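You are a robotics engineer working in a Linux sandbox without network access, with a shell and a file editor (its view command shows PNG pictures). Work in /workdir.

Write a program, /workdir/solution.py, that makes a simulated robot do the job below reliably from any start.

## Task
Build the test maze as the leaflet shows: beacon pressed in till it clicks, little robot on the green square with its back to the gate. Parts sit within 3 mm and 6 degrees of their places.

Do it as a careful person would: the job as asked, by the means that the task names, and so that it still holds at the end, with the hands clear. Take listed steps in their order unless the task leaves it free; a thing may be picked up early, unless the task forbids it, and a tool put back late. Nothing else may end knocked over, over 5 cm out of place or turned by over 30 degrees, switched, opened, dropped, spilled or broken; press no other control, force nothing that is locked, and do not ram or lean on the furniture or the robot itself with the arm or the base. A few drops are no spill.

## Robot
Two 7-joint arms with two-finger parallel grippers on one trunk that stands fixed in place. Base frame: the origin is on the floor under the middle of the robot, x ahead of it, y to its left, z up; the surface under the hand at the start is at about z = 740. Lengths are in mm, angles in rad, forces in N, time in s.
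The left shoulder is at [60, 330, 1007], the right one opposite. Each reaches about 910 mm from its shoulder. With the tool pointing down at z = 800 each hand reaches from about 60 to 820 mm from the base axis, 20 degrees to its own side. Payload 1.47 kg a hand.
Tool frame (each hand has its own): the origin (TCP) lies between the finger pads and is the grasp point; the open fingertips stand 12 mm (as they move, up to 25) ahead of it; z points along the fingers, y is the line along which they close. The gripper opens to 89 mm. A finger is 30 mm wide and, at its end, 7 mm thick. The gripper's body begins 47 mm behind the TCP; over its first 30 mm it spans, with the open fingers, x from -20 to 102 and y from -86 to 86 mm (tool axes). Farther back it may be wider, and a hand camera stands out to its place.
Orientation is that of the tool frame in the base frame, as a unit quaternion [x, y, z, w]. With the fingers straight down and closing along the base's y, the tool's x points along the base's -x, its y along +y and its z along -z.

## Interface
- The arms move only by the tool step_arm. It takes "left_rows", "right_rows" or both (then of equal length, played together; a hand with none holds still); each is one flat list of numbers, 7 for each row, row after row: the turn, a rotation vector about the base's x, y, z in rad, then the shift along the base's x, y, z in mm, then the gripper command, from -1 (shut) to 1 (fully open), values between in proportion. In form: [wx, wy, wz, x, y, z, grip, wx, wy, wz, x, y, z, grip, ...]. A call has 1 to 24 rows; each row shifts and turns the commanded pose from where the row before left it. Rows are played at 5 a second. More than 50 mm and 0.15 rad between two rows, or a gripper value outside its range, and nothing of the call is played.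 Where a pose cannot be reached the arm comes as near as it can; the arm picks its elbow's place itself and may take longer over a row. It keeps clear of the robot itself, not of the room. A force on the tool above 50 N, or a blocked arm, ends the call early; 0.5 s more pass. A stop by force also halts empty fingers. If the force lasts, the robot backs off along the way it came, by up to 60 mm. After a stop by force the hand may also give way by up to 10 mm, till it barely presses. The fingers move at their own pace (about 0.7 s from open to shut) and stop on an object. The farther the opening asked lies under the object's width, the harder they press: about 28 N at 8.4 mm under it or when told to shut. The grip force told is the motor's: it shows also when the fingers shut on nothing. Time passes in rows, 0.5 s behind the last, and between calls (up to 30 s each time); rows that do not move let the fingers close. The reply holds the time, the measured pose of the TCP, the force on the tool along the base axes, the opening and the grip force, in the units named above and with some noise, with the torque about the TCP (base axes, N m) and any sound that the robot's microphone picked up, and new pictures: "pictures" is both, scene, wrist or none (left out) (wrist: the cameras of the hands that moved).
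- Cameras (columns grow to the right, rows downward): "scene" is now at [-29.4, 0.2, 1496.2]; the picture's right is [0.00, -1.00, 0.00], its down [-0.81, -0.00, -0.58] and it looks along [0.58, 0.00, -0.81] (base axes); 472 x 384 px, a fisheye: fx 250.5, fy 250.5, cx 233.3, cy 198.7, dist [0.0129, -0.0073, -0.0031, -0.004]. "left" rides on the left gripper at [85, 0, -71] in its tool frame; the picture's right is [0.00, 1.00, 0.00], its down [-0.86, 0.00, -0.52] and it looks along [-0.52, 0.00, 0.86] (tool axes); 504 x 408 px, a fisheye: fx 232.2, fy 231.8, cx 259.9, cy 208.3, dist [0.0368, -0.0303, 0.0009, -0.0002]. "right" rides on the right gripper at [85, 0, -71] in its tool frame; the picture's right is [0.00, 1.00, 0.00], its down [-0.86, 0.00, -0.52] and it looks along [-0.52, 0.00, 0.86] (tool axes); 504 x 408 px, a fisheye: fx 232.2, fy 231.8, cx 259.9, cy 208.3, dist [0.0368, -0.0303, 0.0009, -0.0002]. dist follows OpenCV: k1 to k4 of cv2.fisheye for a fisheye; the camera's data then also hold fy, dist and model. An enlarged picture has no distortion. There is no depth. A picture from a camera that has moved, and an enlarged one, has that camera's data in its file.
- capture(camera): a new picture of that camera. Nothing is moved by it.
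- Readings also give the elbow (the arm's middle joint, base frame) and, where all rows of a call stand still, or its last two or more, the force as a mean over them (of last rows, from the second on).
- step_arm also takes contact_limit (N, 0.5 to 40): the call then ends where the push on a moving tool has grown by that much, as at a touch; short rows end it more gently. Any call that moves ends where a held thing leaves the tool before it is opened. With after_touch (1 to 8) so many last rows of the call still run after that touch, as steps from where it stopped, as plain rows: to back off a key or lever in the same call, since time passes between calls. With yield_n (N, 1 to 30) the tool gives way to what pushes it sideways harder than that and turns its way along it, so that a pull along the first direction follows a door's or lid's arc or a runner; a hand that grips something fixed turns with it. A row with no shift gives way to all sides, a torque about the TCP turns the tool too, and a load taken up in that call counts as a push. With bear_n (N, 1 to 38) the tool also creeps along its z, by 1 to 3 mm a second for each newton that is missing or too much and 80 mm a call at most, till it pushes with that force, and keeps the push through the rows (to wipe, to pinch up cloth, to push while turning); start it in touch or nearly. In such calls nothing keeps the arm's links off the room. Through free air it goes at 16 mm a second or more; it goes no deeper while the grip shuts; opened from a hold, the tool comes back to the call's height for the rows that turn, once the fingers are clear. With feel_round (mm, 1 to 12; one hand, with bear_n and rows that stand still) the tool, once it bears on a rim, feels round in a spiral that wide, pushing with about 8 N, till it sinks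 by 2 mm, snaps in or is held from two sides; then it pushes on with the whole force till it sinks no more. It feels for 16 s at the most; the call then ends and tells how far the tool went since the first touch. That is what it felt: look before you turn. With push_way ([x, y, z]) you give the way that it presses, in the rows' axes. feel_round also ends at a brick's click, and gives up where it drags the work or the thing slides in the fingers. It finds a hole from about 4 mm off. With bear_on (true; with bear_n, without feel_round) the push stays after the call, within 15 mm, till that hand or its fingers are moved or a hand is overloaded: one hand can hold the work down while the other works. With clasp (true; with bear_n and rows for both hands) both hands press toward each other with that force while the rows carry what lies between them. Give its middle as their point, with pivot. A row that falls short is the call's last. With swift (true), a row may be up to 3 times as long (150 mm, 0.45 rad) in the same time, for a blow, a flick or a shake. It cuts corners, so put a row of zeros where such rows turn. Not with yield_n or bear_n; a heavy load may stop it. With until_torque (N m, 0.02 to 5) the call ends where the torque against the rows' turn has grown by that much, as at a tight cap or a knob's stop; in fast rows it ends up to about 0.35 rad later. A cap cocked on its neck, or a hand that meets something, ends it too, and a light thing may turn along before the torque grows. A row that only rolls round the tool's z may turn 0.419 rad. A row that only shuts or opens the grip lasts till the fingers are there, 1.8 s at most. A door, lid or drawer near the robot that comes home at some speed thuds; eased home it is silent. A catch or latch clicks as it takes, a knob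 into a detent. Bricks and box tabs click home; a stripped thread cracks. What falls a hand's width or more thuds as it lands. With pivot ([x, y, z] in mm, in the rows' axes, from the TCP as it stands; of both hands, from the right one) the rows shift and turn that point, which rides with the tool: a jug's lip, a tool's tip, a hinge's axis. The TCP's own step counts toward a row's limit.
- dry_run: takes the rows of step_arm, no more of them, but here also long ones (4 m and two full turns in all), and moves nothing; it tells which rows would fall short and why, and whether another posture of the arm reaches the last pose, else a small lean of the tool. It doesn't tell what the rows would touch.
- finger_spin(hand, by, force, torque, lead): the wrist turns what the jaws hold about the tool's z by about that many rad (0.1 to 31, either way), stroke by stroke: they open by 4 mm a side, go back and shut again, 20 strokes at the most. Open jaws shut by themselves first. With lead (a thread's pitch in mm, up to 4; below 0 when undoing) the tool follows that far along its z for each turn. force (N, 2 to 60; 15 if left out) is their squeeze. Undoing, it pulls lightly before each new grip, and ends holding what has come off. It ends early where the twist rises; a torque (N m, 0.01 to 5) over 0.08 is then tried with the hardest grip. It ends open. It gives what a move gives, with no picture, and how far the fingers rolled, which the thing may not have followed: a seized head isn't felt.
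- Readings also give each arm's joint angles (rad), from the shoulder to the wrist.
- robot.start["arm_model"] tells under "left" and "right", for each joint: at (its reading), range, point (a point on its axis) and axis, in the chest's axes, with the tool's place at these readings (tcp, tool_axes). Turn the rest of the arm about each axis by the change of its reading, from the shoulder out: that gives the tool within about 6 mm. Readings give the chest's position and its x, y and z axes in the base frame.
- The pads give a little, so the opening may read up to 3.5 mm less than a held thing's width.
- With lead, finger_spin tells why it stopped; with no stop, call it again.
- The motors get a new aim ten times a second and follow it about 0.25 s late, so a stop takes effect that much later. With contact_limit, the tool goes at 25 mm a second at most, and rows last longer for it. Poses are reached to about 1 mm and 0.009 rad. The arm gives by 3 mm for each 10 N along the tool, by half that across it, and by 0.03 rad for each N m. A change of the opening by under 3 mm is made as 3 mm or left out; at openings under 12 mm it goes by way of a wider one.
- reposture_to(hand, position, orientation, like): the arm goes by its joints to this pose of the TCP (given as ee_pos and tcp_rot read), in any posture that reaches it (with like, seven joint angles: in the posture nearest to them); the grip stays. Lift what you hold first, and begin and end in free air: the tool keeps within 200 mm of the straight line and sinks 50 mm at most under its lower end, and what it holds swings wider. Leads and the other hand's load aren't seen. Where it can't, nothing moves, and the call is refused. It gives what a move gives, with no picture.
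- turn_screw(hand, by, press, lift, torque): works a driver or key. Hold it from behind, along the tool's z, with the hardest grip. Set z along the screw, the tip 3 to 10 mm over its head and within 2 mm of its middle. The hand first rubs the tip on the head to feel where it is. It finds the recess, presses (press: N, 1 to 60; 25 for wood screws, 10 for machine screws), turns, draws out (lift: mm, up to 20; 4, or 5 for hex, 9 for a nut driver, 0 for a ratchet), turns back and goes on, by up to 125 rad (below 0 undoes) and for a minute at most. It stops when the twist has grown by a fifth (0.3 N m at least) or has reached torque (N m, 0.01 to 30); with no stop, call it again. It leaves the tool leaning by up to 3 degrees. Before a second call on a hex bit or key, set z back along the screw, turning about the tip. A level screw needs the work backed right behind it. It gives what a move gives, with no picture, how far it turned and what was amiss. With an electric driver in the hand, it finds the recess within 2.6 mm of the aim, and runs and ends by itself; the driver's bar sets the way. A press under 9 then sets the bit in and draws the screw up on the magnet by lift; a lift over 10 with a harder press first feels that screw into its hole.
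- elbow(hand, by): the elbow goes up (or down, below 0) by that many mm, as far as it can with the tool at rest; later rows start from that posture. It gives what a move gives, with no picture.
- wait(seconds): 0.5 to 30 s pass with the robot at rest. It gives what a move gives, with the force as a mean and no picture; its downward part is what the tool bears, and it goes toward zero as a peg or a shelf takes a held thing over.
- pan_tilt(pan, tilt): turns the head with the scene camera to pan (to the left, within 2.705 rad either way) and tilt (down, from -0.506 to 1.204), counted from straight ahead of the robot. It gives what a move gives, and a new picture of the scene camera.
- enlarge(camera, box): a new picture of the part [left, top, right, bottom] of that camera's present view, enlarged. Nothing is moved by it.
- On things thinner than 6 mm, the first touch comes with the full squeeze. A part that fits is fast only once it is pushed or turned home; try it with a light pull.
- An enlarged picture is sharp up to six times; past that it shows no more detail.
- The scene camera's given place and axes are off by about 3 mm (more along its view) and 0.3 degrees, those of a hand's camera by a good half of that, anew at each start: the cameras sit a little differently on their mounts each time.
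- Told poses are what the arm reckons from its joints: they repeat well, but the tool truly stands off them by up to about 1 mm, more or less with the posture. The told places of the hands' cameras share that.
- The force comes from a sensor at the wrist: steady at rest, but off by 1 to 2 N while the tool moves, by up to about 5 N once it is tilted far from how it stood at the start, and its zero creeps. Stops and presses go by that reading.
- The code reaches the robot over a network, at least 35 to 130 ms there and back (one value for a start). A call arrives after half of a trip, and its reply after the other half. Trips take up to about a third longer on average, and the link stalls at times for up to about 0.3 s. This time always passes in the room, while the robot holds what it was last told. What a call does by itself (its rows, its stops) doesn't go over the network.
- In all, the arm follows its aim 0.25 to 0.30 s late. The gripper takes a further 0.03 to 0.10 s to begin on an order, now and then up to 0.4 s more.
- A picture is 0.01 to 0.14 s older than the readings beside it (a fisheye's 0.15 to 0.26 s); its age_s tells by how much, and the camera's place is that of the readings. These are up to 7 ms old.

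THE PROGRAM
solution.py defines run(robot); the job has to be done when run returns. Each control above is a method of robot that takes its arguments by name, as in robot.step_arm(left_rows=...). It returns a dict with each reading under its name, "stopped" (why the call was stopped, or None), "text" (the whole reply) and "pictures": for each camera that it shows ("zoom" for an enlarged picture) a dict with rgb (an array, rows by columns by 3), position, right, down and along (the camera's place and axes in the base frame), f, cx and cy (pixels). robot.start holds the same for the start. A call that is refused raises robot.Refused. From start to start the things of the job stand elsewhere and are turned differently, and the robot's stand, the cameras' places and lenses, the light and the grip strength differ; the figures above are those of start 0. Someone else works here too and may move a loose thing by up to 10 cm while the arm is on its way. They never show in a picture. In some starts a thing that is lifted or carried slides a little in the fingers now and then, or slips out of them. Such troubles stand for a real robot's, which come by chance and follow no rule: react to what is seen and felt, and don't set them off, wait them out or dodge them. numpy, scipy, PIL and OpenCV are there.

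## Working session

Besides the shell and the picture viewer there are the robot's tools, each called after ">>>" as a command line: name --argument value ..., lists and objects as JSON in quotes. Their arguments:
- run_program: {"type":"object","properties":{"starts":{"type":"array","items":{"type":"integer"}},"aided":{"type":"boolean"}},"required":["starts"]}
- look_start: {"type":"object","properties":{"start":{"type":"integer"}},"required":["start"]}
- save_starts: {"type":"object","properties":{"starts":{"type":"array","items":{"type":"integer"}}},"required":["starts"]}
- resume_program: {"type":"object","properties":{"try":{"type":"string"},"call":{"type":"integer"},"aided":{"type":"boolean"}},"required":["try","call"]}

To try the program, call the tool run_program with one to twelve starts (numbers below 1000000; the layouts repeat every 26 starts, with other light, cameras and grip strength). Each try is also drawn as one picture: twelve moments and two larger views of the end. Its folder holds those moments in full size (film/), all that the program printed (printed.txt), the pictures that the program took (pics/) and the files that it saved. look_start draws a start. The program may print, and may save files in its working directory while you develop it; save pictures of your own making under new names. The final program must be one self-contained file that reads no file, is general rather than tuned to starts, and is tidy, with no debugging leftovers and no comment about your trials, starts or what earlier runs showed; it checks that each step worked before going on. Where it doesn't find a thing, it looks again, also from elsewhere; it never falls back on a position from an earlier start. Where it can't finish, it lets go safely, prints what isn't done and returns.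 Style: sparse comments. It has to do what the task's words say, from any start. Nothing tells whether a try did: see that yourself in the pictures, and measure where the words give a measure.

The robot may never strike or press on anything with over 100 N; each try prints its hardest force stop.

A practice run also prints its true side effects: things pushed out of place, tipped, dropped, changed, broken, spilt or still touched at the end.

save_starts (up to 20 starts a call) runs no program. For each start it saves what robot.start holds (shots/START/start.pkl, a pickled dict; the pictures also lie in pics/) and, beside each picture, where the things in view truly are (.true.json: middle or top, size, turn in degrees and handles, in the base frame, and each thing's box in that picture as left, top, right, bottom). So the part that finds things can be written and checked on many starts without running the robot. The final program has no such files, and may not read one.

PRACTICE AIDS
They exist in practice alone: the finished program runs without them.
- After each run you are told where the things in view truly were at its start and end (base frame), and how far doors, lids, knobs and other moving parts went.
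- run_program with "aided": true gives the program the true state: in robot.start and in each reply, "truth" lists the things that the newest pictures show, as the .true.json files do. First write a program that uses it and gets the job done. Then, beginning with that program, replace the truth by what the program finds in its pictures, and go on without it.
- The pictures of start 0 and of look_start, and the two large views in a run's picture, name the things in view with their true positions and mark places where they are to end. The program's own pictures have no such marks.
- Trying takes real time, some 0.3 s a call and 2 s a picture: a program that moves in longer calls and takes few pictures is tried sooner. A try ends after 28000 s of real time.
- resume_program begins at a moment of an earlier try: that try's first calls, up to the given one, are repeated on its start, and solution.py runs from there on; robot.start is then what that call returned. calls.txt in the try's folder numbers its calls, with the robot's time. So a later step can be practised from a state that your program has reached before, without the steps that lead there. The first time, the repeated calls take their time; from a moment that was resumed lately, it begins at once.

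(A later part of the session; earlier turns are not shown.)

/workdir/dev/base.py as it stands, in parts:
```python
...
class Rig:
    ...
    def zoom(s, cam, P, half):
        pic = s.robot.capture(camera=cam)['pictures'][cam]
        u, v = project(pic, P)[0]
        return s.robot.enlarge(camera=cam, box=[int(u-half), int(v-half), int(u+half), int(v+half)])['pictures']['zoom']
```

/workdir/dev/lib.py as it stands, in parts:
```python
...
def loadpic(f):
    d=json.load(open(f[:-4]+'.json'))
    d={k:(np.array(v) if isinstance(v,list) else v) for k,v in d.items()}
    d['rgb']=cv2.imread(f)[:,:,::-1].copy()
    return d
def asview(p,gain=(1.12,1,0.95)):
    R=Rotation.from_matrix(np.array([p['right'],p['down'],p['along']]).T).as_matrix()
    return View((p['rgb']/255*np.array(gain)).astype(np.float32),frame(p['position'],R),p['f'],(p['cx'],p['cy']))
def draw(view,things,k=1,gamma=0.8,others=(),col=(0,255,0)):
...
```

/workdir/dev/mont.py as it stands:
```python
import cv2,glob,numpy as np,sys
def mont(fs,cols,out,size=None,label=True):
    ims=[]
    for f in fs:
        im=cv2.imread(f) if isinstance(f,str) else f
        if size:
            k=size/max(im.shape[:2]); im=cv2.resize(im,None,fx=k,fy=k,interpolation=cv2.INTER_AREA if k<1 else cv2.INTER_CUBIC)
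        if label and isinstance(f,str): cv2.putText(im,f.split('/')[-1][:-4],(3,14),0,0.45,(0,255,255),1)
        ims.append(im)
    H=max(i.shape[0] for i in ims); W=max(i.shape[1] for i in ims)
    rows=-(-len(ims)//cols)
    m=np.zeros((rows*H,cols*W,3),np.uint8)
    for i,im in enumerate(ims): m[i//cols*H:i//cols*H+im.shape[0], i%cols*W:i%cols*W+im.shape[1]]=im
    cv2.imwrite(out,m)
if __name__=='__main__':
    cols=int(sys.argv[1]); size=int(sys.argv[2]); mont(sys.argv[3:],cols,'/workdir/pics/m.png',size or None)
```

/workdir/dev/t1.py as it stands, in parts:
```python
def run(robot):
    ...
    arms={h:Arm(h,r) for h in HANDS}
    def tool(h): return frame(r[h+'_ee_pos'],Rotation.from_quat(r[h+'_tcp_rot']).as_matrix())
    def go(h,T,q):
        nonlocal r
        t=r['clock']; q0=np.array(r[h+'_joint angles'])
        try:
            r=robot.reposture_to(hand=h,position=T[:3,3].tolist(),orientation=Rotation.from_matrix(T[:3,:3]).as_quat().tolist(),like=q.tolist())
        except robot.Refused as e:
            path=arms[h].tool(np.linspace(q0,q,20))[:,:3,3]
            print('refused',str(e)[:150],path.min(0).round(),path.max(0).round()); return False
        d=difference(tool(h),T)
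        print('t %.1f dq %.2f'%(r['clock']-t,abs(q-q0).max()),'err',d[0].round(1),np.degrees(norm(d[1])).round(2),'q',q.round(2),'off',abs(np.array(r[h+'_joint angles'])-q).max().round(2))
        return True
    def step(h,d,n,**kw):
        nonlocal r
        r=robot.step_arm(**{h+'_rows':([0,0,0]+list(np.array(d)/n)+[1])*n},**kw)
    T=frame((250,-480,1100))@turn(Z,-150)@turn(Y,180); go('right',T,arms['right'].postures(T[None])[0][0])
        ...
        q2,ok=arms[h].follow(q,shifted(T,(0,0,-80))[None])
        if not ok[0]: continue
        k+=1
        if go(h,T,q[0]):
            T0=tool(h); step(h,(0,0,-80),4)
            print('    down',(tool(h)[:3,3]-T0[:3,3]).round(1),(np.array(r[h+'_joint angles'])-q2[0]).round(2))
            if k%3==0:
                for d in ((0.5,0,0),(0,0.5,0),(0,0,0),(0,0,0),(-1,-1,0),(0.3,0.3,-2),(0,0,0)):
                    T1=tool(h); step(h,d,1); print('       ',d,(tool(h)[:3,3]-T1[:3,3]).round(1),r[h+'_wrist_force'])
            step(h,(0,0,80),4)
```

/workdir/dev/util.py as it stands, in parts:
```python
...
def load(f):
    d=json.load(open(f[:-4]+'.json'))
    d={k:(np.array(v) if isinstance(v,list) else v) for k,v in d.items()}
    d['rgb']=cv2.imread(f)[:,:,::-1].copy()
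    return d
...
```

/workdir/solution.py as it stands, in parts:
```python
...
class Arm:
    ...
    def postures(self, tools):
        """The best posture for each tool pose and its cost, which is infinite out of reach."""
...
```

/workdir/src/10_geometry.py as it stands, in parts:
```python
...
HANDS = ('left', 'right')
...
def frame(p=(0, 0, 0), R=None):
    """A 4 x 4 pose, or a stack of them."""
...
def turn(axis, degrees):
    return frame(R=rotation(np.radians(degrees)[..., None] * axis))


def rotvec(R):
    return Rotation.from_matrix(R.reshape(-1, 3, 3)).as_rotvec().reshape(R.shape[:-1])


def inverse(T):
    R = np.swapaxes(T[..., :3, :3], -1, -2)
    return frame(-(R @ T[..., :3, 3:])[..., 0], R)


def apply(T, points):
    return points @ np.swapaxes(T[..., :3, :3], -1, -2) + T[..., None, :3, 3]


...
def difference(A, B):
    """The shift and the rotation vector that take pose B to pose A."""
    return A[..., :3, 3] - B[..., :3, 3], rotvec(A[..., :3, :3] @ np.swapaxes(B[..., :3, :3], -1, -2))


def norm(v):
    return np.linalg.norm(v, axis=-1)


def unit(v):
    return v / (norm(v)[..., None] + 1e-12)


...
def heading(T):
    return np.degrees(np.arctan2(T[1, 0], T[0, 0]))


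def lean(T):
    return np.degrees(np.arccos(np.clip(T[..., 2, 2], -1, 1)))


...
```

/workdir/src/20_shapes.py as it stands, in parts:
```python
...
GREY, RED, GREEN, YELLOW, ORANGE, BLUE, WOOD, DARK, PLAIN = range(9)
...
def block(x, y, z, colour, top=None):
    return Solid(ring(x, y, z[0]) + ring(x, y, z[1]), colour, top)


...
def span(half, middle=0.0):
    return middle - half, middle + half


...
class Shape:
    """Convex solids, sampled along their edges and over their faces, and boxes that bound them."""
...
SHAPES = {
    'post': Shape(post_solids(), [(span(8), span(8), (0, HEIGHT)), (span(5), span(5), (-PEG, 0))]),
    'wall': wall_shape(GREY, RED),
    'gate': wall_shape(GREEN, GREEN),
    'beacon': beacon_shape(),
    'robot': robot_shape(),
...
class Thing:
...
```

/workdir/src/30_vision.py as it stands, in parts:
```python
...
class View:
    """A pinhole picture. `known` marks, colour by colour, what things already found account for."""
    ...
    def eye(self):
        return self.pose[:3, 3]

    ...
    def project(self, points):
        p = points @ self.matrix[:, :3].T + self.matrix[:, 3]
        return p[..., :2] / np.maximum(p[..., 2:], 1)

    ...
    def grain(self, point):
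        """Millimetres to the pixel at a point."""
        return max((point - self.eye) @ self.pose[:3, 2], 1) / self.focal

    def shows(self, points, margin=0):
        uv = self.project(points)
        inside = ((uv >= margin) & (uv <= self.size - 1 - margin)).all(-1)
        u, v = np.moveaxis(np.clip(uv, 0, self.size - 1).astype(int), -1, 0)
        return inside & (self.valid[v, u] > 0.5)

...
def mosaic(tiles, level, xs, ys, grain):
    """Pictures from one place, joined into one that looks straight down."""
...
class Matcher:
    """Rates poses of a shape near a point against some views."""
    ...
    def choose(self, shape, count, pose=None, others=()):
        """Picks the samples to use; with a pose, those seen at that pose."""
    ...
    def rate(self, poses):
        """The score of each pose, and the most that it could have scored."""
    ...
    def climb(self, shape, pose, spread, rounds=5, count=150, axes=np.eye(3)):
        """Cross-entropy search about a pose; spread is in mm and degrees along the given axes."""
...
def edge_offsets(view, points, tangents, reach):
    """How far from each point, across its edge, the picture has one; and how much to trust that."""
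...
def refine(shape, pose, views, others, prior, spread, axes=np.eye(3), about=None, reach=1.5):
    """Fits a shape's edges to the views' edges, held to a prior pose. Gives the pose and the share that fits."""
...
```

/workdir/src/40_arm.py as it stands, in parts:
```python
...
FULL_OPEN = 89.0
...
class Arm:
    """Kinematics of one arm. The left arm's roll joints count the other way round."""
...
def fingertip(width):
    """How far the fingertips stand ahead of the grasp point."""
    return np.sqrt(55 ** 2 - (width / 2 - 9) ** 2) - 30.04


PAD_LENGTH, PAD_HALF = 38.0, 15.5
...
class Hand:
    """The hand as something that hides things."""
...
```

View /workdir/pics/a.png

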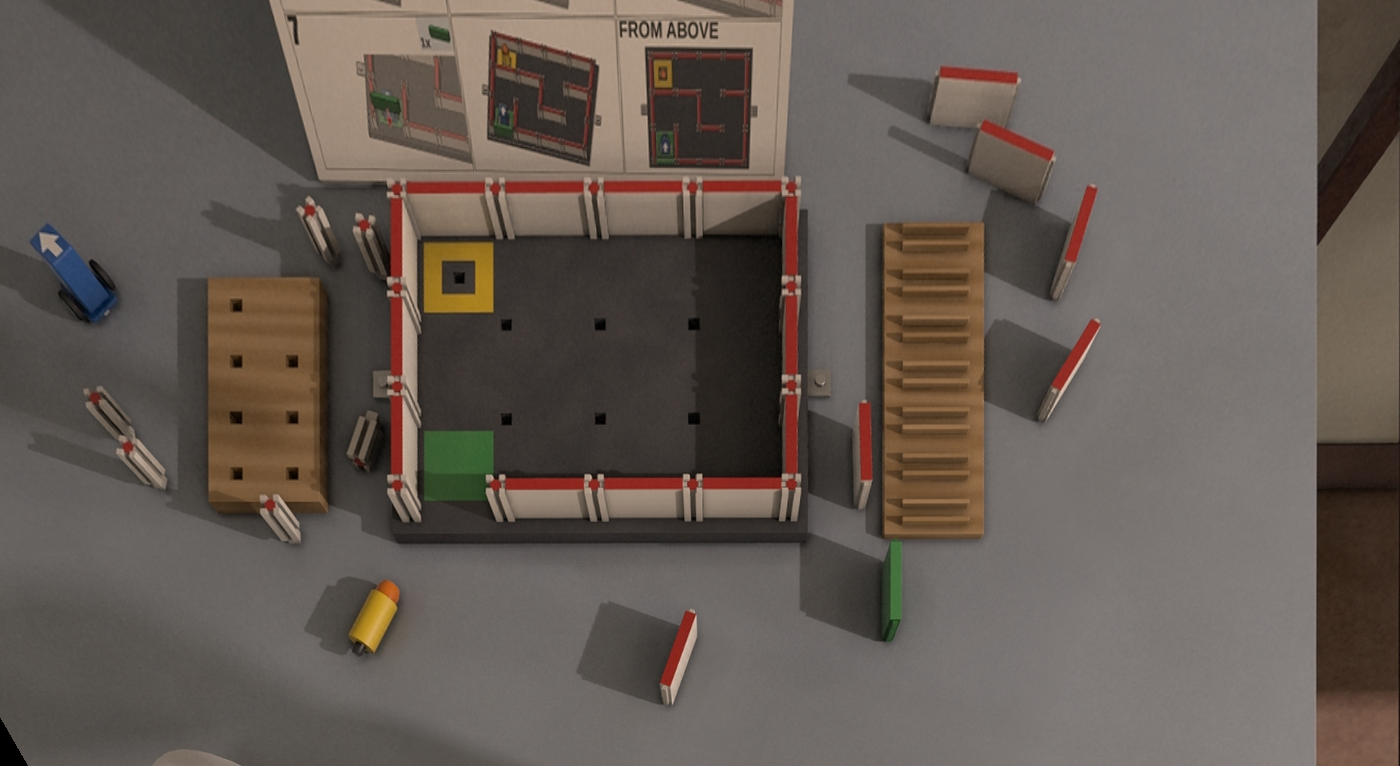

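```bash
cd /workdir && cat > /tmp/a.py <<'E'
exec(open('/workdir/dev/lib.py').read())
D=pickle.load(open('/workdir/dev/fingers.pkl','rb'))
def finger_shape(w):
    tip=fingertip(w); sol=[]
    for s in (-1,1):
        sol.append(block(span(15),sorted((s*w/2,s*(w/2+7))),(tip-38,tip),DARK))
    return Shape(sol,[(span(15),span(1),(0,1))],1.0)
ims=[]
for k in (0,3):
    vs,w=D[k]
    sh=finger_shape(w)
    for v in vs[1:]:
        V=View(*v)
        ims.append(draw(V,[Thing('f',np.eye(4),sh)],k=1.3,gamma=0.5))
mont(ims,2,'/workdir/pics/a.png')
E
python3 /tmp/a.py
```

```text
(no output)
```

View /workdir/pics/a.png

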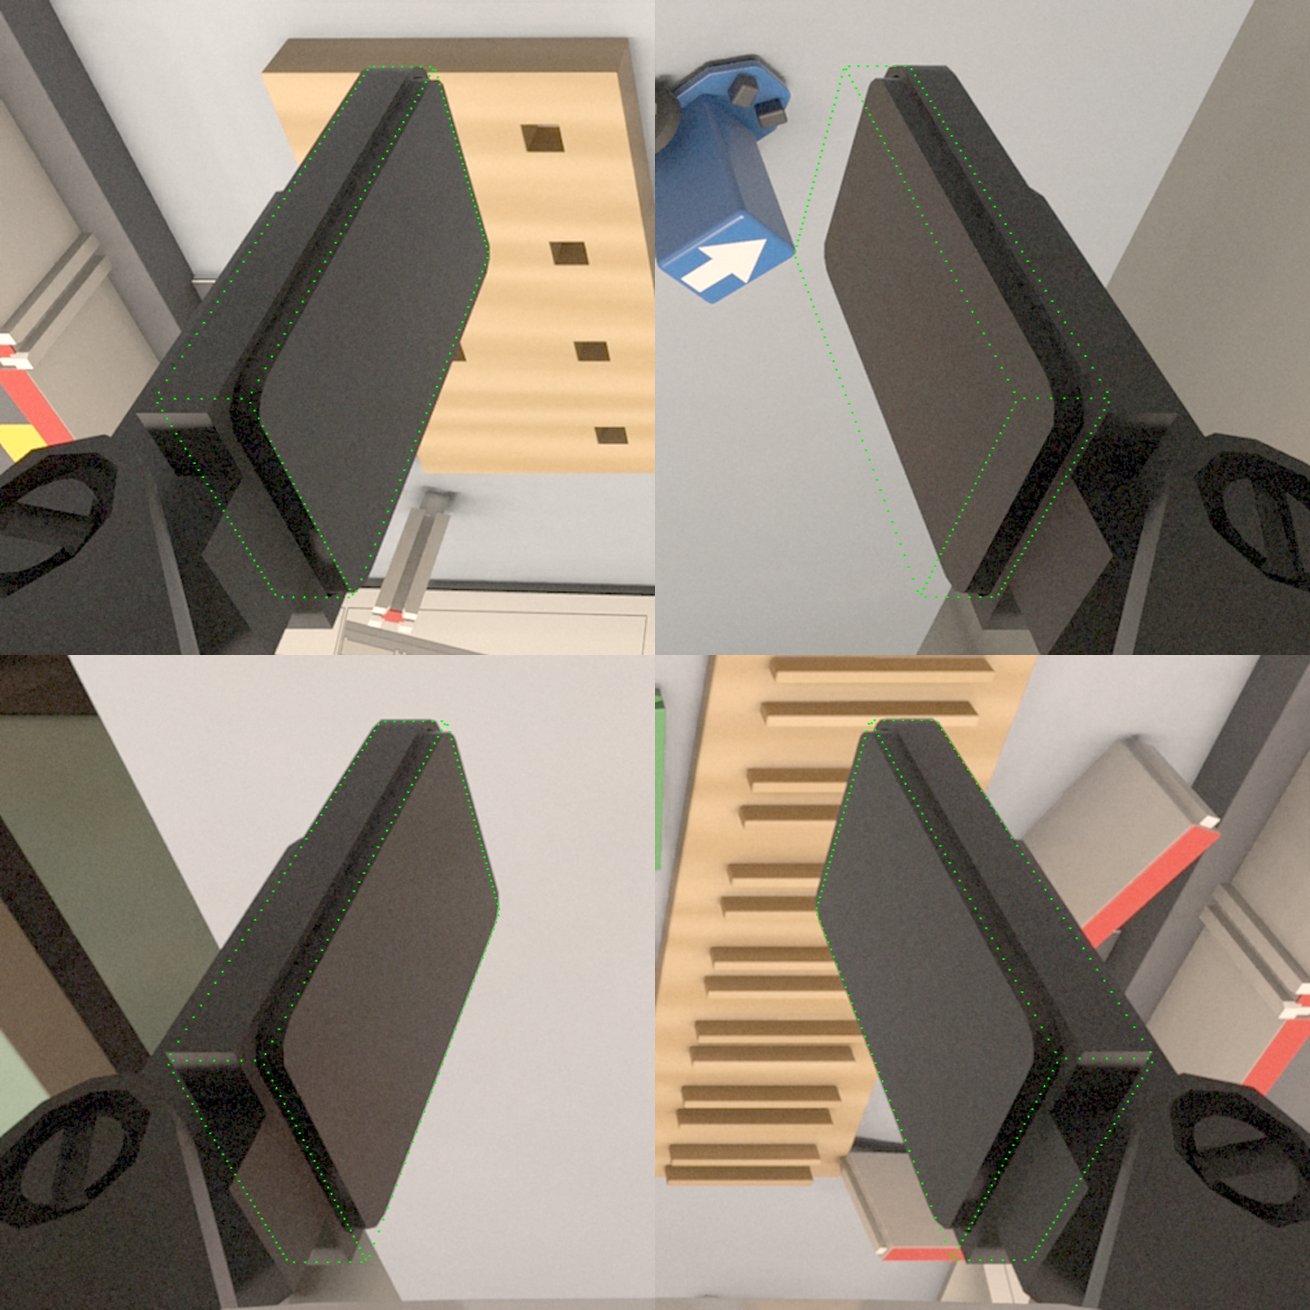

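```bash
cd /workdir && cat > /tmp/a.py <<'E'
exec(open('/workdir/dev/lib.py').read())
D=pickle.load(open('/workdir/dev/fingers.pkl','rb'))
def finger_shape(w,a=14.6,b=0.5,c=15,d=7):
    tip=fingertip(w); sol=[]
    for s in (-1,1):
        sol.append(block(span(a),(s*w/2,s*(w/2+2)),(tip-37,tip-b),DARK))
        sol.append(block(span(c),(s*(w/2+2),s*(w/2+d)),(tip-37,tip),DARK))
    sh=Shape(sol,[(span(15),span(1),(0,1))],1.0)
    e=sh.edges; x,y,z=e[:,0],abs(e[:,1])-w/2,e[:,2]-tip
    keep=((y<0.1)&(x<-14)&(z<-4)&(z>-33))|((y<0.1)&(z>-1)&(abs(x)<11))|((y>d-.1)&(x>14)&(z<-3)&(z>-13))|((x>14.9)&(z>-.1)&(y>3)&(y<6.5))
    sh.edges=e[keep]
    return sh
ims=[]
for k in range(10):
    vs,w=D[k]
    sh=finger_shape(w)
    V=[View(*v) for v in vs[1:]]
    for v in V: v.image=np.sqrt(v.image)
    t=time.time()
    m=Matcher(V,np.zeros(3),200,0.5).choose(sh,200,np.eye(4))
    P=m.climb(sh,np.eye(4),(2.5,2.5,2.5,.01,.01,.01),rounds=6,count=400)
    P2,share=refine(sh,P,V,[],np.eye(4),(3,3,3,.2,.2,.2),reach=1.0)
    res=[]
    for v in V:
        pts=apply(P2,sh.edges[:,:3]); ok=v.shows(pts,3)
        uv,ac,off,stg=edge_offsets(v,pts[ok],sh.edges[ok,3:6],5)
        out=np.sign(((v.project(pts[ok]+0.1*(sh.edges[ok,6:9]+sh.edges[ok,9:12]))-uv)*ac).sum(1))
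        e=sh.edges[ok]; y=abs(e[:,1])-w/2
        grp=np.where(y<.1,np.where(e[:,0]<-14,0,1),np.where(y>6.9,2,3))
        res+=[np.median((off*out)[grp==g]) for g in range(4)]
    print(k,w,P[:3,3],P2[:3,3],np.degrees(rotvec(P2[:3,:3])),round(share,2),np.array(res),round(time.time()-t,2))
    if k in(0,5):
      for v in V: ims.append(draw(v,[Thing('f',P2,sh)],k=1,gamma=1))
mont(ims,2,'/workdir/pics/a.png')
E
python3 /tmp/a.py
```

```text
0 88.8 [ 2.67  1.8  -2.54] [ 2.31  1.83 -2.12] [-0.   -0.   -0.04] 0.83 [-0.04 -0.    4.12 -3.64 -0.04  0.06  4.5  -2.55] 0.13
1 88.8 [-2.46 -1.2   2.51] [-2.79 -1.27  3.06] [ 0.03 -0.01 -0.01] 0.8 [ 0.01  0.03  4.05 -2.81 -0.01 -0.    3.74 -2.78] 0.07
2 88.9 [-0.18  1.38 -4.52] [-0.62  1.36 -4.42] [ 0.15  0.01 -0.1 ] 0.79 [ 0.02 -0.06  3.61 -3.33 -0.05  0.02  4.18 -3.38] 0.06
3 88.9 [ 0.16 -0.04  1.04] [-0.53 -0.11  1.45] [-0.07  0.03 -0.01] 0.82 [-0.   -0.01  4.08 -2.96  0.05 -0.05  3.88  0.41] 0.05
4 88.8 [ 2.11 -1.02 -1.2 ] [ 1.86 -0.99 -0.86] [ 0.05 -0.04 -0.03] 0.79 [-0.01  0.06  4.12 -2.45 -0.03  0.01  4.6  -2.92] 0.05
5 88.8 [ 1.03 -0.26  1.2 ] [ 0.64 -0.27  1.74] [-0.07 -0.01  0.06] 0.82 [-0.08  0.05  4.16 -2.7  -0.1   0.01  3.78 -2.51] 0.05
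6 88.8 [-1.57 -2.41 -1.58] [-1.98 -2.44 -1.18] [ 0.1  -0.   -0.06] 0.79 [-0.05  0.01  4.2  -2.59 -0.01  0.04  4.47 -2.73] 0.05
7 88.8 [ 5.91  0.3  -5.39] [ 5.54  0.24 -6.25] [ 0.14 -0.01 -0.02] 0.8 [-0.18  0.    4.78 -2.87  0.01 -0.02  4.71 -3.17] 0.06
8 88.9 [ 1.63  1.21 -4.65] [ 1.39  1.25 -4.13] [0.01 0.01 0.04] 0.83 [-0.01 -0.04  4.01  1.81  0.01 -0.02 -0.05 -3.2 ] 0.05
9 88.9 [ 2.13 -0.32 -0.89] [ 1.89 -0.4  -0.47] [-0.07 -0.01 -0.01] 0.79 [-0.02  0.01  4.55 -2.98 -0.12  0.05  4.17 -2.16] 0.05
```

```bash
cd /workdir && cat > /tmp/a.py <<'E'
exec(open('/workdir/dev/lib.py').read())
D=pickle.load(open('/workdir/dev/fingers.pkl','rb'))
def finger_shape(w,a=14.6,b=0.5,c=15,d=7,g=0):
    tip=fingertip(w); sol=[]; w=w+g
    for s in (-1,1):
        sol.append(block(span(a),(s*w/2,s*(w/2+2)),(tip-37,tip-b),DARK))
        sol.append(block(span(c),(s*(w/2+2),s*(w/2+d)),(tip-37,tip),DARK))
    sh=Shape(sol,[(span(15),span(1),(0,1))],1.0)
    e=sh.edges; x,y,z=e[:,0],abs(e[:,1])-w/2,e[:,2]-tip
    keep=((y<0.1)&(x<-14)&(z<-4)&(z>-33))|((y<0.1)&(z>-b-.1)&(abs(x)<11))|((y>d-.1)&(x>14)&(z<-3)&(z>-13))
    sh.edges=e[keep]
    return sh
for par in [(14.6,.5,15,7),(14.6,.5,15,7.35),(15,0,15,7.3),(15,0,15,7),(14.5,0,15,7.3)]:
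  R=[];PP=[]
  for k in range(10):
    vs,w=D[k]
    sh=finger_shape(w,*par)
    V=[View(*v) for v in vs[1:]]
    for v in V: v.image=np.sqrt(v.image)
    m=Matcher(V,np.zeros(3),200,0.5).choose(sh,200,np.eye(4))
    P=m.climb(sh,np.eye(4),(3,2.5,3,.01,.01,.01),rounds=7,count=400)
    P2,share=refine(sh,P,V,[],np.eye(4),(3,3,3,.2,.2,.2),reach=1.0)
    res=[]
    for v in V:
        pts=apply(P2,sh.edges[:,:3]); ok=v.shows(pts,3)
        uv,ac,off,stg=edge_offsets(v,pts[ok],sh.edges[ok,3:6],7)
        out=np.sign(((v.project(pts[ok]+0.1*(sh.edges[ok,6:9]+sh.edges[ok,9:12]))-uv)*ac).sum(1))
        e=sh.edges[ok]; y=abs(e[:,1])-w/2
        grp=np.where(y<.1,np.where(e[:,0]<-14,0,1),2)
        res+=[np.median((off*out)[grp==g]) for g in range(3)]
    R.append(res+[share]);PP.append(P2[:3,3])
  print(par,np.median(R,0),np.mean(PP,0),np.std(PP,0),V[0].grain(np.zeros(3)))
E
python3 /tmp/a.py
```

```text
(14.6, 0.5, 15, 7) [-0.01 -0.01  4.1  -0.01 -0.    4.34  0.83] [ 0.78 -0.08 -1.31] [2.28 1.24 2.82] 0.13452699068211724
(14.6, 0.5, 15, 7.35) [ 0.27 -0.    1.3   0.27 -0.    1.54  1.  ] [ 0.88 -0.08 -1.31] [2.28 1.24 2.82] 0.13452699068211724
(15, 0, 15, 7.3) [ 0.03 -0.01  0.12  0.05  0.    0.1   1.  ] [ 1.2  -0.08 -1.39] [2.28 1.25 2.33] 0.13452699068211724
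(15, 0, 15, 7) [ 0.24  0.    1.67  0.22 -0.    1.83  1.  ] [ 1.27 -0.08 -1.81] [2.28 1.24 2.82] 0.13452699068211724
(14.5, 0, 15, 7.3) [ 0.19 -0.    2.25  0.19 -0.01  2.44  0.99] [ 0.75 -0.08 -1.81] [2.28 1.24 2.82] 0.13452699068211724
```

```bash
cd /workdir && cat > src/50_rig.py <<'E'
# ---------------------------------------------------------------- the robot

def camera_pose(picture):
    axes = np.array([picture['right'], picture['down'], picture['along']], float).T
    return frame(picture['position'], Rotation.from_matrix(axes).as_matrix())


def finger_outline(width):
    """The edges of the open fingers that the hand's camera sees against the background."""
    tip, half = fingertip(width), width / 2
    extents = [(span(15), (s * half, s * (half + 7.3)), (tip - PAD_LENGTH, tip)) for s in (-1, 1)]
    shape = Shape([block(*extent, DARK) for extent in extents], extents, spacing=1.0)
    x, y, z = shape.edges[:, 0], abs(shape.edges[:, 1]) - half, shape.edges[:, 2] - tip
    inner = (y < 0.1) & (((x < -14.9) & (abs(z + 18) < 15)) | ((z > -0.1) & (abs(x) < 11)))
    shape.edges = shape.edges[inner | ((y > 7.2) & (x > 14.9) & (abs(z + 8) < 5))]
    return shape


class Rig:
    """The robot's latest readings, its cameras and its plain motions."""

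    def __init__(self, robot):
        self.robot, self.now = robot, dict(robot.start)
        self.arms = {hand: Arm(hand, robot.start) for hand in HANDS}
        self.lenses = dict(robot.start['pictures'])
        self.mounts = {hand: inverse(self.tool(hand)) @ camera_pose(self.lenses[hand]) for hand in HANDS}
        self.corrections = {camera: np.eye(4) for camera in self.lenses}
        self.gains = {camera: np.ones(3, np.float32) for camera in self.lenses}
        self.openings = {hand: self.width(hand) for hand in HANDS}
        self.heard = ''

    def call(self, control, **arguments):
        reply = getattr(self.robot, control)(**arguments)
        self.now.update(reply)
        self.heard += ' ' + reply['text'].lower()
        return reply

    def tool(self, hand):
        return frame(self.now[hand + '_ee_pos'], Rotation.from_quat(self.now[hand + '_tcp_rot']).as_matrix())

    def joints(self, hand):
        return np.array(self.now[hand + '_joint angles'], float)

    def width(self, hand):
        return float(self.now[hand + '_width'])

    def force(self, hand):
        return np.array(self.now[hand + '_wrist_force'], float)

    def aim_head(self, pan, tilt):
        self.lenses['scene'] = self.call('pan_tilt', pan=pan, tilt=tilt)['pictures']['scene']

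    def camera(self, name):
        told = self.tool(name) @ self.mounts[name] if name in HANDS else camera_pose(self.lenses[name])
        return told @ self.corrections[name]

    def look(self, camera, points):
        """An enlarged picture that holds as many of the points as the camera can see."""
        lens = self.lenses[camera]
        p = apply(inverse(self.camera(camera)), points)
        p = np.clip(p[:, :2] / np.maximum(p[:, 2:], 1), (-1.8, -1.1), (1.8, 1.1))
        angle = np.arctan(norm(p))
        uv = unit(p) * (angle * np.polyval([*lens['dist'][::-1], 1], angle ** 2) * lens['f'])[:, None]
        uv += (lens['cx'], lens['cy'])
        size = np.array(lens['rgb'].shape[1::-1])
        low = np.clip(uv.min(0) - 3, 0, size - 40)
        high = np.clip(uv.max(0) + 3, low + 40, size)
        picture = self.call('enlarge', camera=camera, box=[int(v) for v in (*low, *high)])['pictures']['zoom']
        view = View(picture['rgb'] * (self.gains[camera] / np.float32(255)),
                    camera_pose(picture) @ self.corrections[camera], picture['f'], (picture['cx'], picture['cy']))
        view.hand = [Hand(self.tool(camera), self.width(camera))] if camera in HANDS else []
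        return view

    def correct(self, camera, seen, actual):
        """Corrects a camera's pose so that what it has at `seen` lies at `actual`."""
        pose = self.camera(camera)
        self.corrections[camera] = self.corrections[camera] @ inverse(pose) @ actual @ inverse(seen) @ pose

    def calibrate(self, hand):
        """Finds where a hand's camera truly sits, from the open fingers. Says whether they showed well."""
        tool, shape = self.tool(hand), finger_outline(self.width(hand))
        views = [self.look(hand, apply(tool, s.points + 5 * unit(s.points - s.points.mean(0)))) for s in shape.solids]
        for view in views:
            view.image, view.hand = np.sqrt(view.image), []
        matcher = Matcher(views, tool[:3, 3], 200, 0.5).choose(shape, 200, tool)
        camera = self.camera(hand)
        tries = np.array([matcher.climb(shape, tool, (2, 2, 4, 0, 0, 0), 7, 400, camera[:3, :3]) for _ in range(3)])
        seen, share = refine(shape, tries[matcher.rate(tries)[0].argmax()], views, [], tool,
                             (2, 2, 4, 0.17, 0.17, 0.17), camera[:3, :3], camera[:3, 3], reach=1.0)
        if share > 0.75:
            self.correct(hand, seen, tool)
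        return share > 0.75

    def step(self, hand, shift=(0, 0, 0), twist=(0, 0, 0), pace=40.0, rest=0, **options):
        """Shifts and turns a hand by at most `pace` mm a row. Gives why it was stopped, if it was."""
        count = int(max(1, np.ceil(norm(np.array(shift)) / pace), np.ceil(norm(np.array(twist)) / min(0.12, pace / 150))))
        grip = float(np.clip(2 * self.openings[hand] / FULL_OPEN - 1, -1, 1))
        rows = [[*(np.r_[twist, shift] / count).tolist(), grip]] * count + [[0.0] * 6 + [grip]] * rest
        for first in range(0, len(rows), 24):
            stopped = self.call('step_arm', **{hand + '_rows': sum(rows[first:first + 24], [])}, **options)['stopped']
            if stopped:
                return stopped
        return None

    def glide(self, hand, pose, **options):
        return self.step(hand, *difference(pose, self.tool(hand)), **options)

    def grip(self, hand, opening):
        self.openings[hand] = opening
        self.step(hand, rest=2)

    def reposture(self, hand, joints):
        pose = self.arms[hand].tool(joints)
        self.call('reposture_to', hand=hand, position=pose[:3, 3].tolist(), like=joints.tolist(),
                  orientation=Rotation.from_matrix(pose[:3, :3]).as_quat().tolist())


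E
cat > dev/wrap.py <<'E'


_run = run
def run(robot):
    import pickle, time
    log = []
    class Logged:
        start = robot.start
        Refused = robot.Refused
        def __getattr__(self, name):
            def f(**kw):
                try:
                    r = getattr(robot, name)(**kw)
                except robot.Refused as e:
                    log.append((name, kw, str(e))); raise
                log.append((name, kw, slim(r)))
                return r
            return f
    def slim(r):
        r = dict(r)
        r['pictures'] = {c: {k: v for k, v in p.items() if k != 'rgb'} for c, p in (r.get('pictures') or {}).items()}
        return r
    log.append(('start', {}, slim(robot.start)))
    t = time.time(); c = time.process_time()
    try:
        _run(Logged())
    finally:
        pickle.dump(log, open('log.pkl', 'wb'))
        print('real %.0f cpu %.0f calls %d clock %.0f' % (time.time() - t, time.process_time() - c, len(log), [l[2] for l in log if isinstance(l[2], dict) and 'clock' in l[2]][-1]['clock']))
E
cat > /tmp/a.py <<'E'
exec(open('/workdir/dev/lib.py').read())
for s in (2,4,5,6,8,10):
    fs=sorted(glob.glob(f'/workdir/runs/007_start{s}/pics/*zoom.png'))
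    vs=[asview(loadpic(f),(1,1,1)) for f in fs[:8]]
    m=mosaic(vs,750,(270,960),(-620,640),0.9)
    px=m.image[::6,::6][m.valid[::6,::6]>0]
    ch=np.log(px[:,[0,2]]+.01)-np.log(px[:,[1]]+.01)
    med=np.median(ch,0); g=np.exp(-np.array([med[0],0,med[1]])).astype(np.float32)
    m.image*=g
    t=time.time()
    sh=SHAPES['board']
    M=Matcher([m],np.array([620,0,760.]),450,4).choose(sh,150,frame((620,0,755)))
    grid=np.array(list(itertools.product(range(480,760,7),range(-220,221,7),range(-12,13,3))),float)
    P=frame(np.c_[grid[:,:2],np.full(len(grid),755)])@turn(Z,grid[:,2])
    sc=np.concatenate([M.rate(P[i:i+2000])[0] for i in range(0,len(P),2000)])
    b=P[sc.argmax()]; t1=time.time()-t
    M=Matcher([m],b[:3,3],260,1.5).choose(sh,400,b)
    b=M.climb(sh,b,(4,4,.1,0,0,2))
    r=M.rate(b[None])
    b,share=refine(sh,b,[m],[],b,(5,5,.5,.3,.3,3),reach=2.5)
    print(s,g,b[:3,3],heading(b).round(2),lean(b).round(2),share,r[0]/r[1],np.sort(sc)[[-1,-30,-300]].round(),t1,time.time()-t)
E
python3 /tmp/a.py
```

```text
2 [1.06 1.   0.99] [613.55   0.83 755.51] 0.08 0.15 0.8222049689440993 [0.85] [44182.  8004. -7196.] 0.5124919414520264 0.8939175605773926
4 [1. 1. 1.] [613.65 -46.11 754.49] -0.08 0.23 0.8393063583815029 [0.85] [50478.  9906. -6643.] 0.45775675773620605 0.8138465881347656
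5 [1.05 1.   0.99] [622.66  -3.21 751.6 ] -0.15 0.21 0.8090062111801242 [0.83] [49881.  9341. -7501.] 0.36548447608947754 0.7427816390991211
6 [1.04 1.   1.  ] [621.33 100.01 755.61] 0.03 0.22 0.8289992119779354 [0.84] [50380. 10173. -5868.] 0.4017148017883301 0.7472856044769287
8 [1.11 1.   0.96] [617.68  -3.2  750.41] 0.25 0.03 0.8138813493602172 [0.8] [49266.  8507. -8161.] 0.38155508041381836 0.7268218994140625
10 [1.08 1.   0.97] [621.49   0.15 756.38] 0.18 0.11 0.8135198135198135 [0.85] [41832.  8816. -6713.] 0.4174041748046875 0.8143720626831055
```

```bash
cd /workdir && cat > dev/t2.py <<'E'
def cuboid(xs, ys, zs):
    return np.array(list(itertools.product(xs, ys, zs)), float)

def tiles(rig, camera, xs, ys, level):
    return [rig.look(camera, cuboid(x, y, (level, level + 40))) for x in zip(xs, xs[1:]) for y in zip(ys, ys[1:])]

def pointing_down(position, yaw, tilt=0):
    return frame(position) @ turn(Z, yaw) @ turn(Y, 180 + tilt)

def run(robot):
    rig = Rig(robot)
    for hand in HANDS:
        arm = rig.arms[hand]
        rig.reposture(hand, arm.postures(pointing_down((230, 480 * arm.side, 1120), 90 * arm.side)[None])[0][0])
    rig.aim_head(0.0, 0.8)
    vs = tiles(rig, 'scene', (270, 560, 960), np.linspace(-640, 640, 5), 740)
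    m = mosaic(vs, 750, (270, 960), (-640, 640), 0.9)
    px=m.image[::6,::6][m.valid[::6,::6]>0]
    ch=np.log(px[:,[0,2]]+.01)-np.log(px[:,[1]]+.01)
    med=np.median(ch,0); g=np.exp(-np.array([med[0],0,med[1]])).astype(np.float32)
    m.image*=g
    sh=SHAPES['board']
    M=Matcher([m],np.array([620,0,760.]),450,4).choose(sh,150,frame((620,0,755)))
    grid=np.array(list(itertools.product(range(480,760,7),range(-220,221,7),range(-12,13,3))),float)
    P=frame(np.c_[grid[:,:2],np.full(len(grid),755)])@turn(Z,grid[:,2])
    sc=np.concatenate([M.rate(P[i:i+2000])[0] for i in range(0,len(P),2000)])
    b=P[sc.argmax()]
    bx,by=b[:2,3]
    rig.look('scene', cuboid((bx+200,),(by-120,by+310),(740,)).tolist()+cuboid((bx+350,),(by-120,by+310),(1010,)).tolist())
    for hand in HANDS:
        arm = rig.arms[hand]; s = arm.side
        opts=[]
        for x,h,tilt in itertools.product((100,70,40,0),(440,400),(15,22,30,38)):
            T = turn(Y,-tilt) @ pointing_down((0,0,0), 90*s)
            T[:3,3] = np.array((bx+x, by*0.5+160*s, 740+h)) - (T @ rig.mounts[hand])[:3,3]
            opts.append((T, -x/60+tilt/20-h/100))
        q,c=arm.postures(np.array([o[0] for o in opts]))
        k=(c+[o[1] for o in opts]).argmin()
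        print(hand,list(itertools.product((100,70,40,0),(440,400),(15,22,30,38)))[k],c[k])
        rig.reposture(hand,q[k])
        rig.call('wait',seconds=0.5)
        print(rig.calibrate(hand), rig.corrections[hand][:3,3].round(2))
        tiles(rig, hand, (400,680,960), s*np.array((-40,170,380,620)), 740)
        for yaw in (90,180) :
            q,c=arm.postures(pointing_down((bx-40,by+40*s,880),yaw*s)[None])
            if c[0]<4:
                rig.reposture(hand,q[0]); rig.call('wait',seconds=0.5)
                rig.look(hand,cuboid((bx-140,bx+60),(by+40*s-100,by+40*s+100),(755,790)))
        rig.reposture(hand, arm.postures(pointing_down((230, 480 * arm.side, 1120), 90 * arm.side)[None])[0][0])
E
cat src/*.py dev/t2.py dev/wrap.py > solution.py; python3 -c "import ast;ast.parse(open('solution.py').read())"; df -h /workdir | tail -1
```

```text
/dev/vda        252G  1.6G   80G   2% /
```

>>> run_program --starts '[0]'

```text
start 0: the program ran to its end; ended at 40 s after 46 calls; force stops 0; side effects: none; picture: runs/010_start0/film.png
truly, at the start (base frame, mm): maze post middle [413.0, 236.0, 763.0], turned 91.0 degrees; maze post middle [562.0, 420.0, 763.0], turned -31.0 degrees; maze post middle [638.0, 397.0, 763.0], turned -11.0 degrees; maze post middle [707.0, 224.0, 763.0], turned 160.0 degrees; maze post middle [746.0, 238.0, 763.0], turned -23.0 degrees; maze post middle [439.0, 303.0, 763.0], turned 137.0 degrees; maze wall middle [389.0, -220.0, 758.0], turned 60.0 degrees; maze wall middle [698.0, -238.0, 763.0], turned -59.0 degrees; maze wall middle [874.0, -180.0, 758.0], turned 118.0 degrees; maze wall middle [480.0, -211.0, 758.0], turned 35.0 degrees; maze wall middle [376.0, -325.0, 758.0], turned 87.0 degrees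; maze wall middle [786.0, -277.0, 758.0], turned -78.0 degrees; green gate middle [464.0, -304.0, 758.0], turned -93.0 degrees; little robot middle [530.0, 497.0, 766.0], turned 47.0 degrees; beacon middle [435.0, 416.0, 752.0], turned -176.0 degrees; post holder middle [600.0, 300.0, 748.0], turned -90.0 degrees
truly, at the end (base frame, mm): maze post middle [413.0, 236.0, 763.0], turned 91.0 degrees; maze post middle [562.0, 420.0, 763.0], turned -31.0 degrees; maze post middle [638.0, 397.0, 763.0], turned -11.0 degrees; maze post middle [707.0, 224.0, 763.0], turned 160.0 degrees; maze post middle [746.0, 238.0, 763.0], turned -23.0 degrees; maze post middle [439.0, 303.0, 763.0], turned 137.0 degrees; maze wall middle [389.0, -220.0, 758.0], turned 60.0 degrees; maze wall middle [698.0, -238.0, 763.0], turned -59.0 degrees; maze wall middle [874.0, -180.0, 758.0], turned 118.0 degrees; maze wall middle [480.0, -211.0, 758.0], turned 35.0 degrees; maze wall middle [376.0, -325.0, 758.0], turned 87.0 degrees; maze wall middle [786.0, -277.0, 758.0], turned -78.0 degrees; green gate middle [464.0, -304.0, 758.0], turned -93.0 degrees; little robot middle [530.0, 497.0, 766.0], turned 47.0 degrees; beacon middle [435.0, 416.0, 752.0], turned -176.0 degrees
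left (100, 440, 22) 0.06322911413123099
True [-0.05 -0.71  2.7 ]
right (100, 440, 22) 0.06538883180260813
True [ 0.91  0.66 -2.92]
real 34 cpu 1 calls 47 clock 40
```

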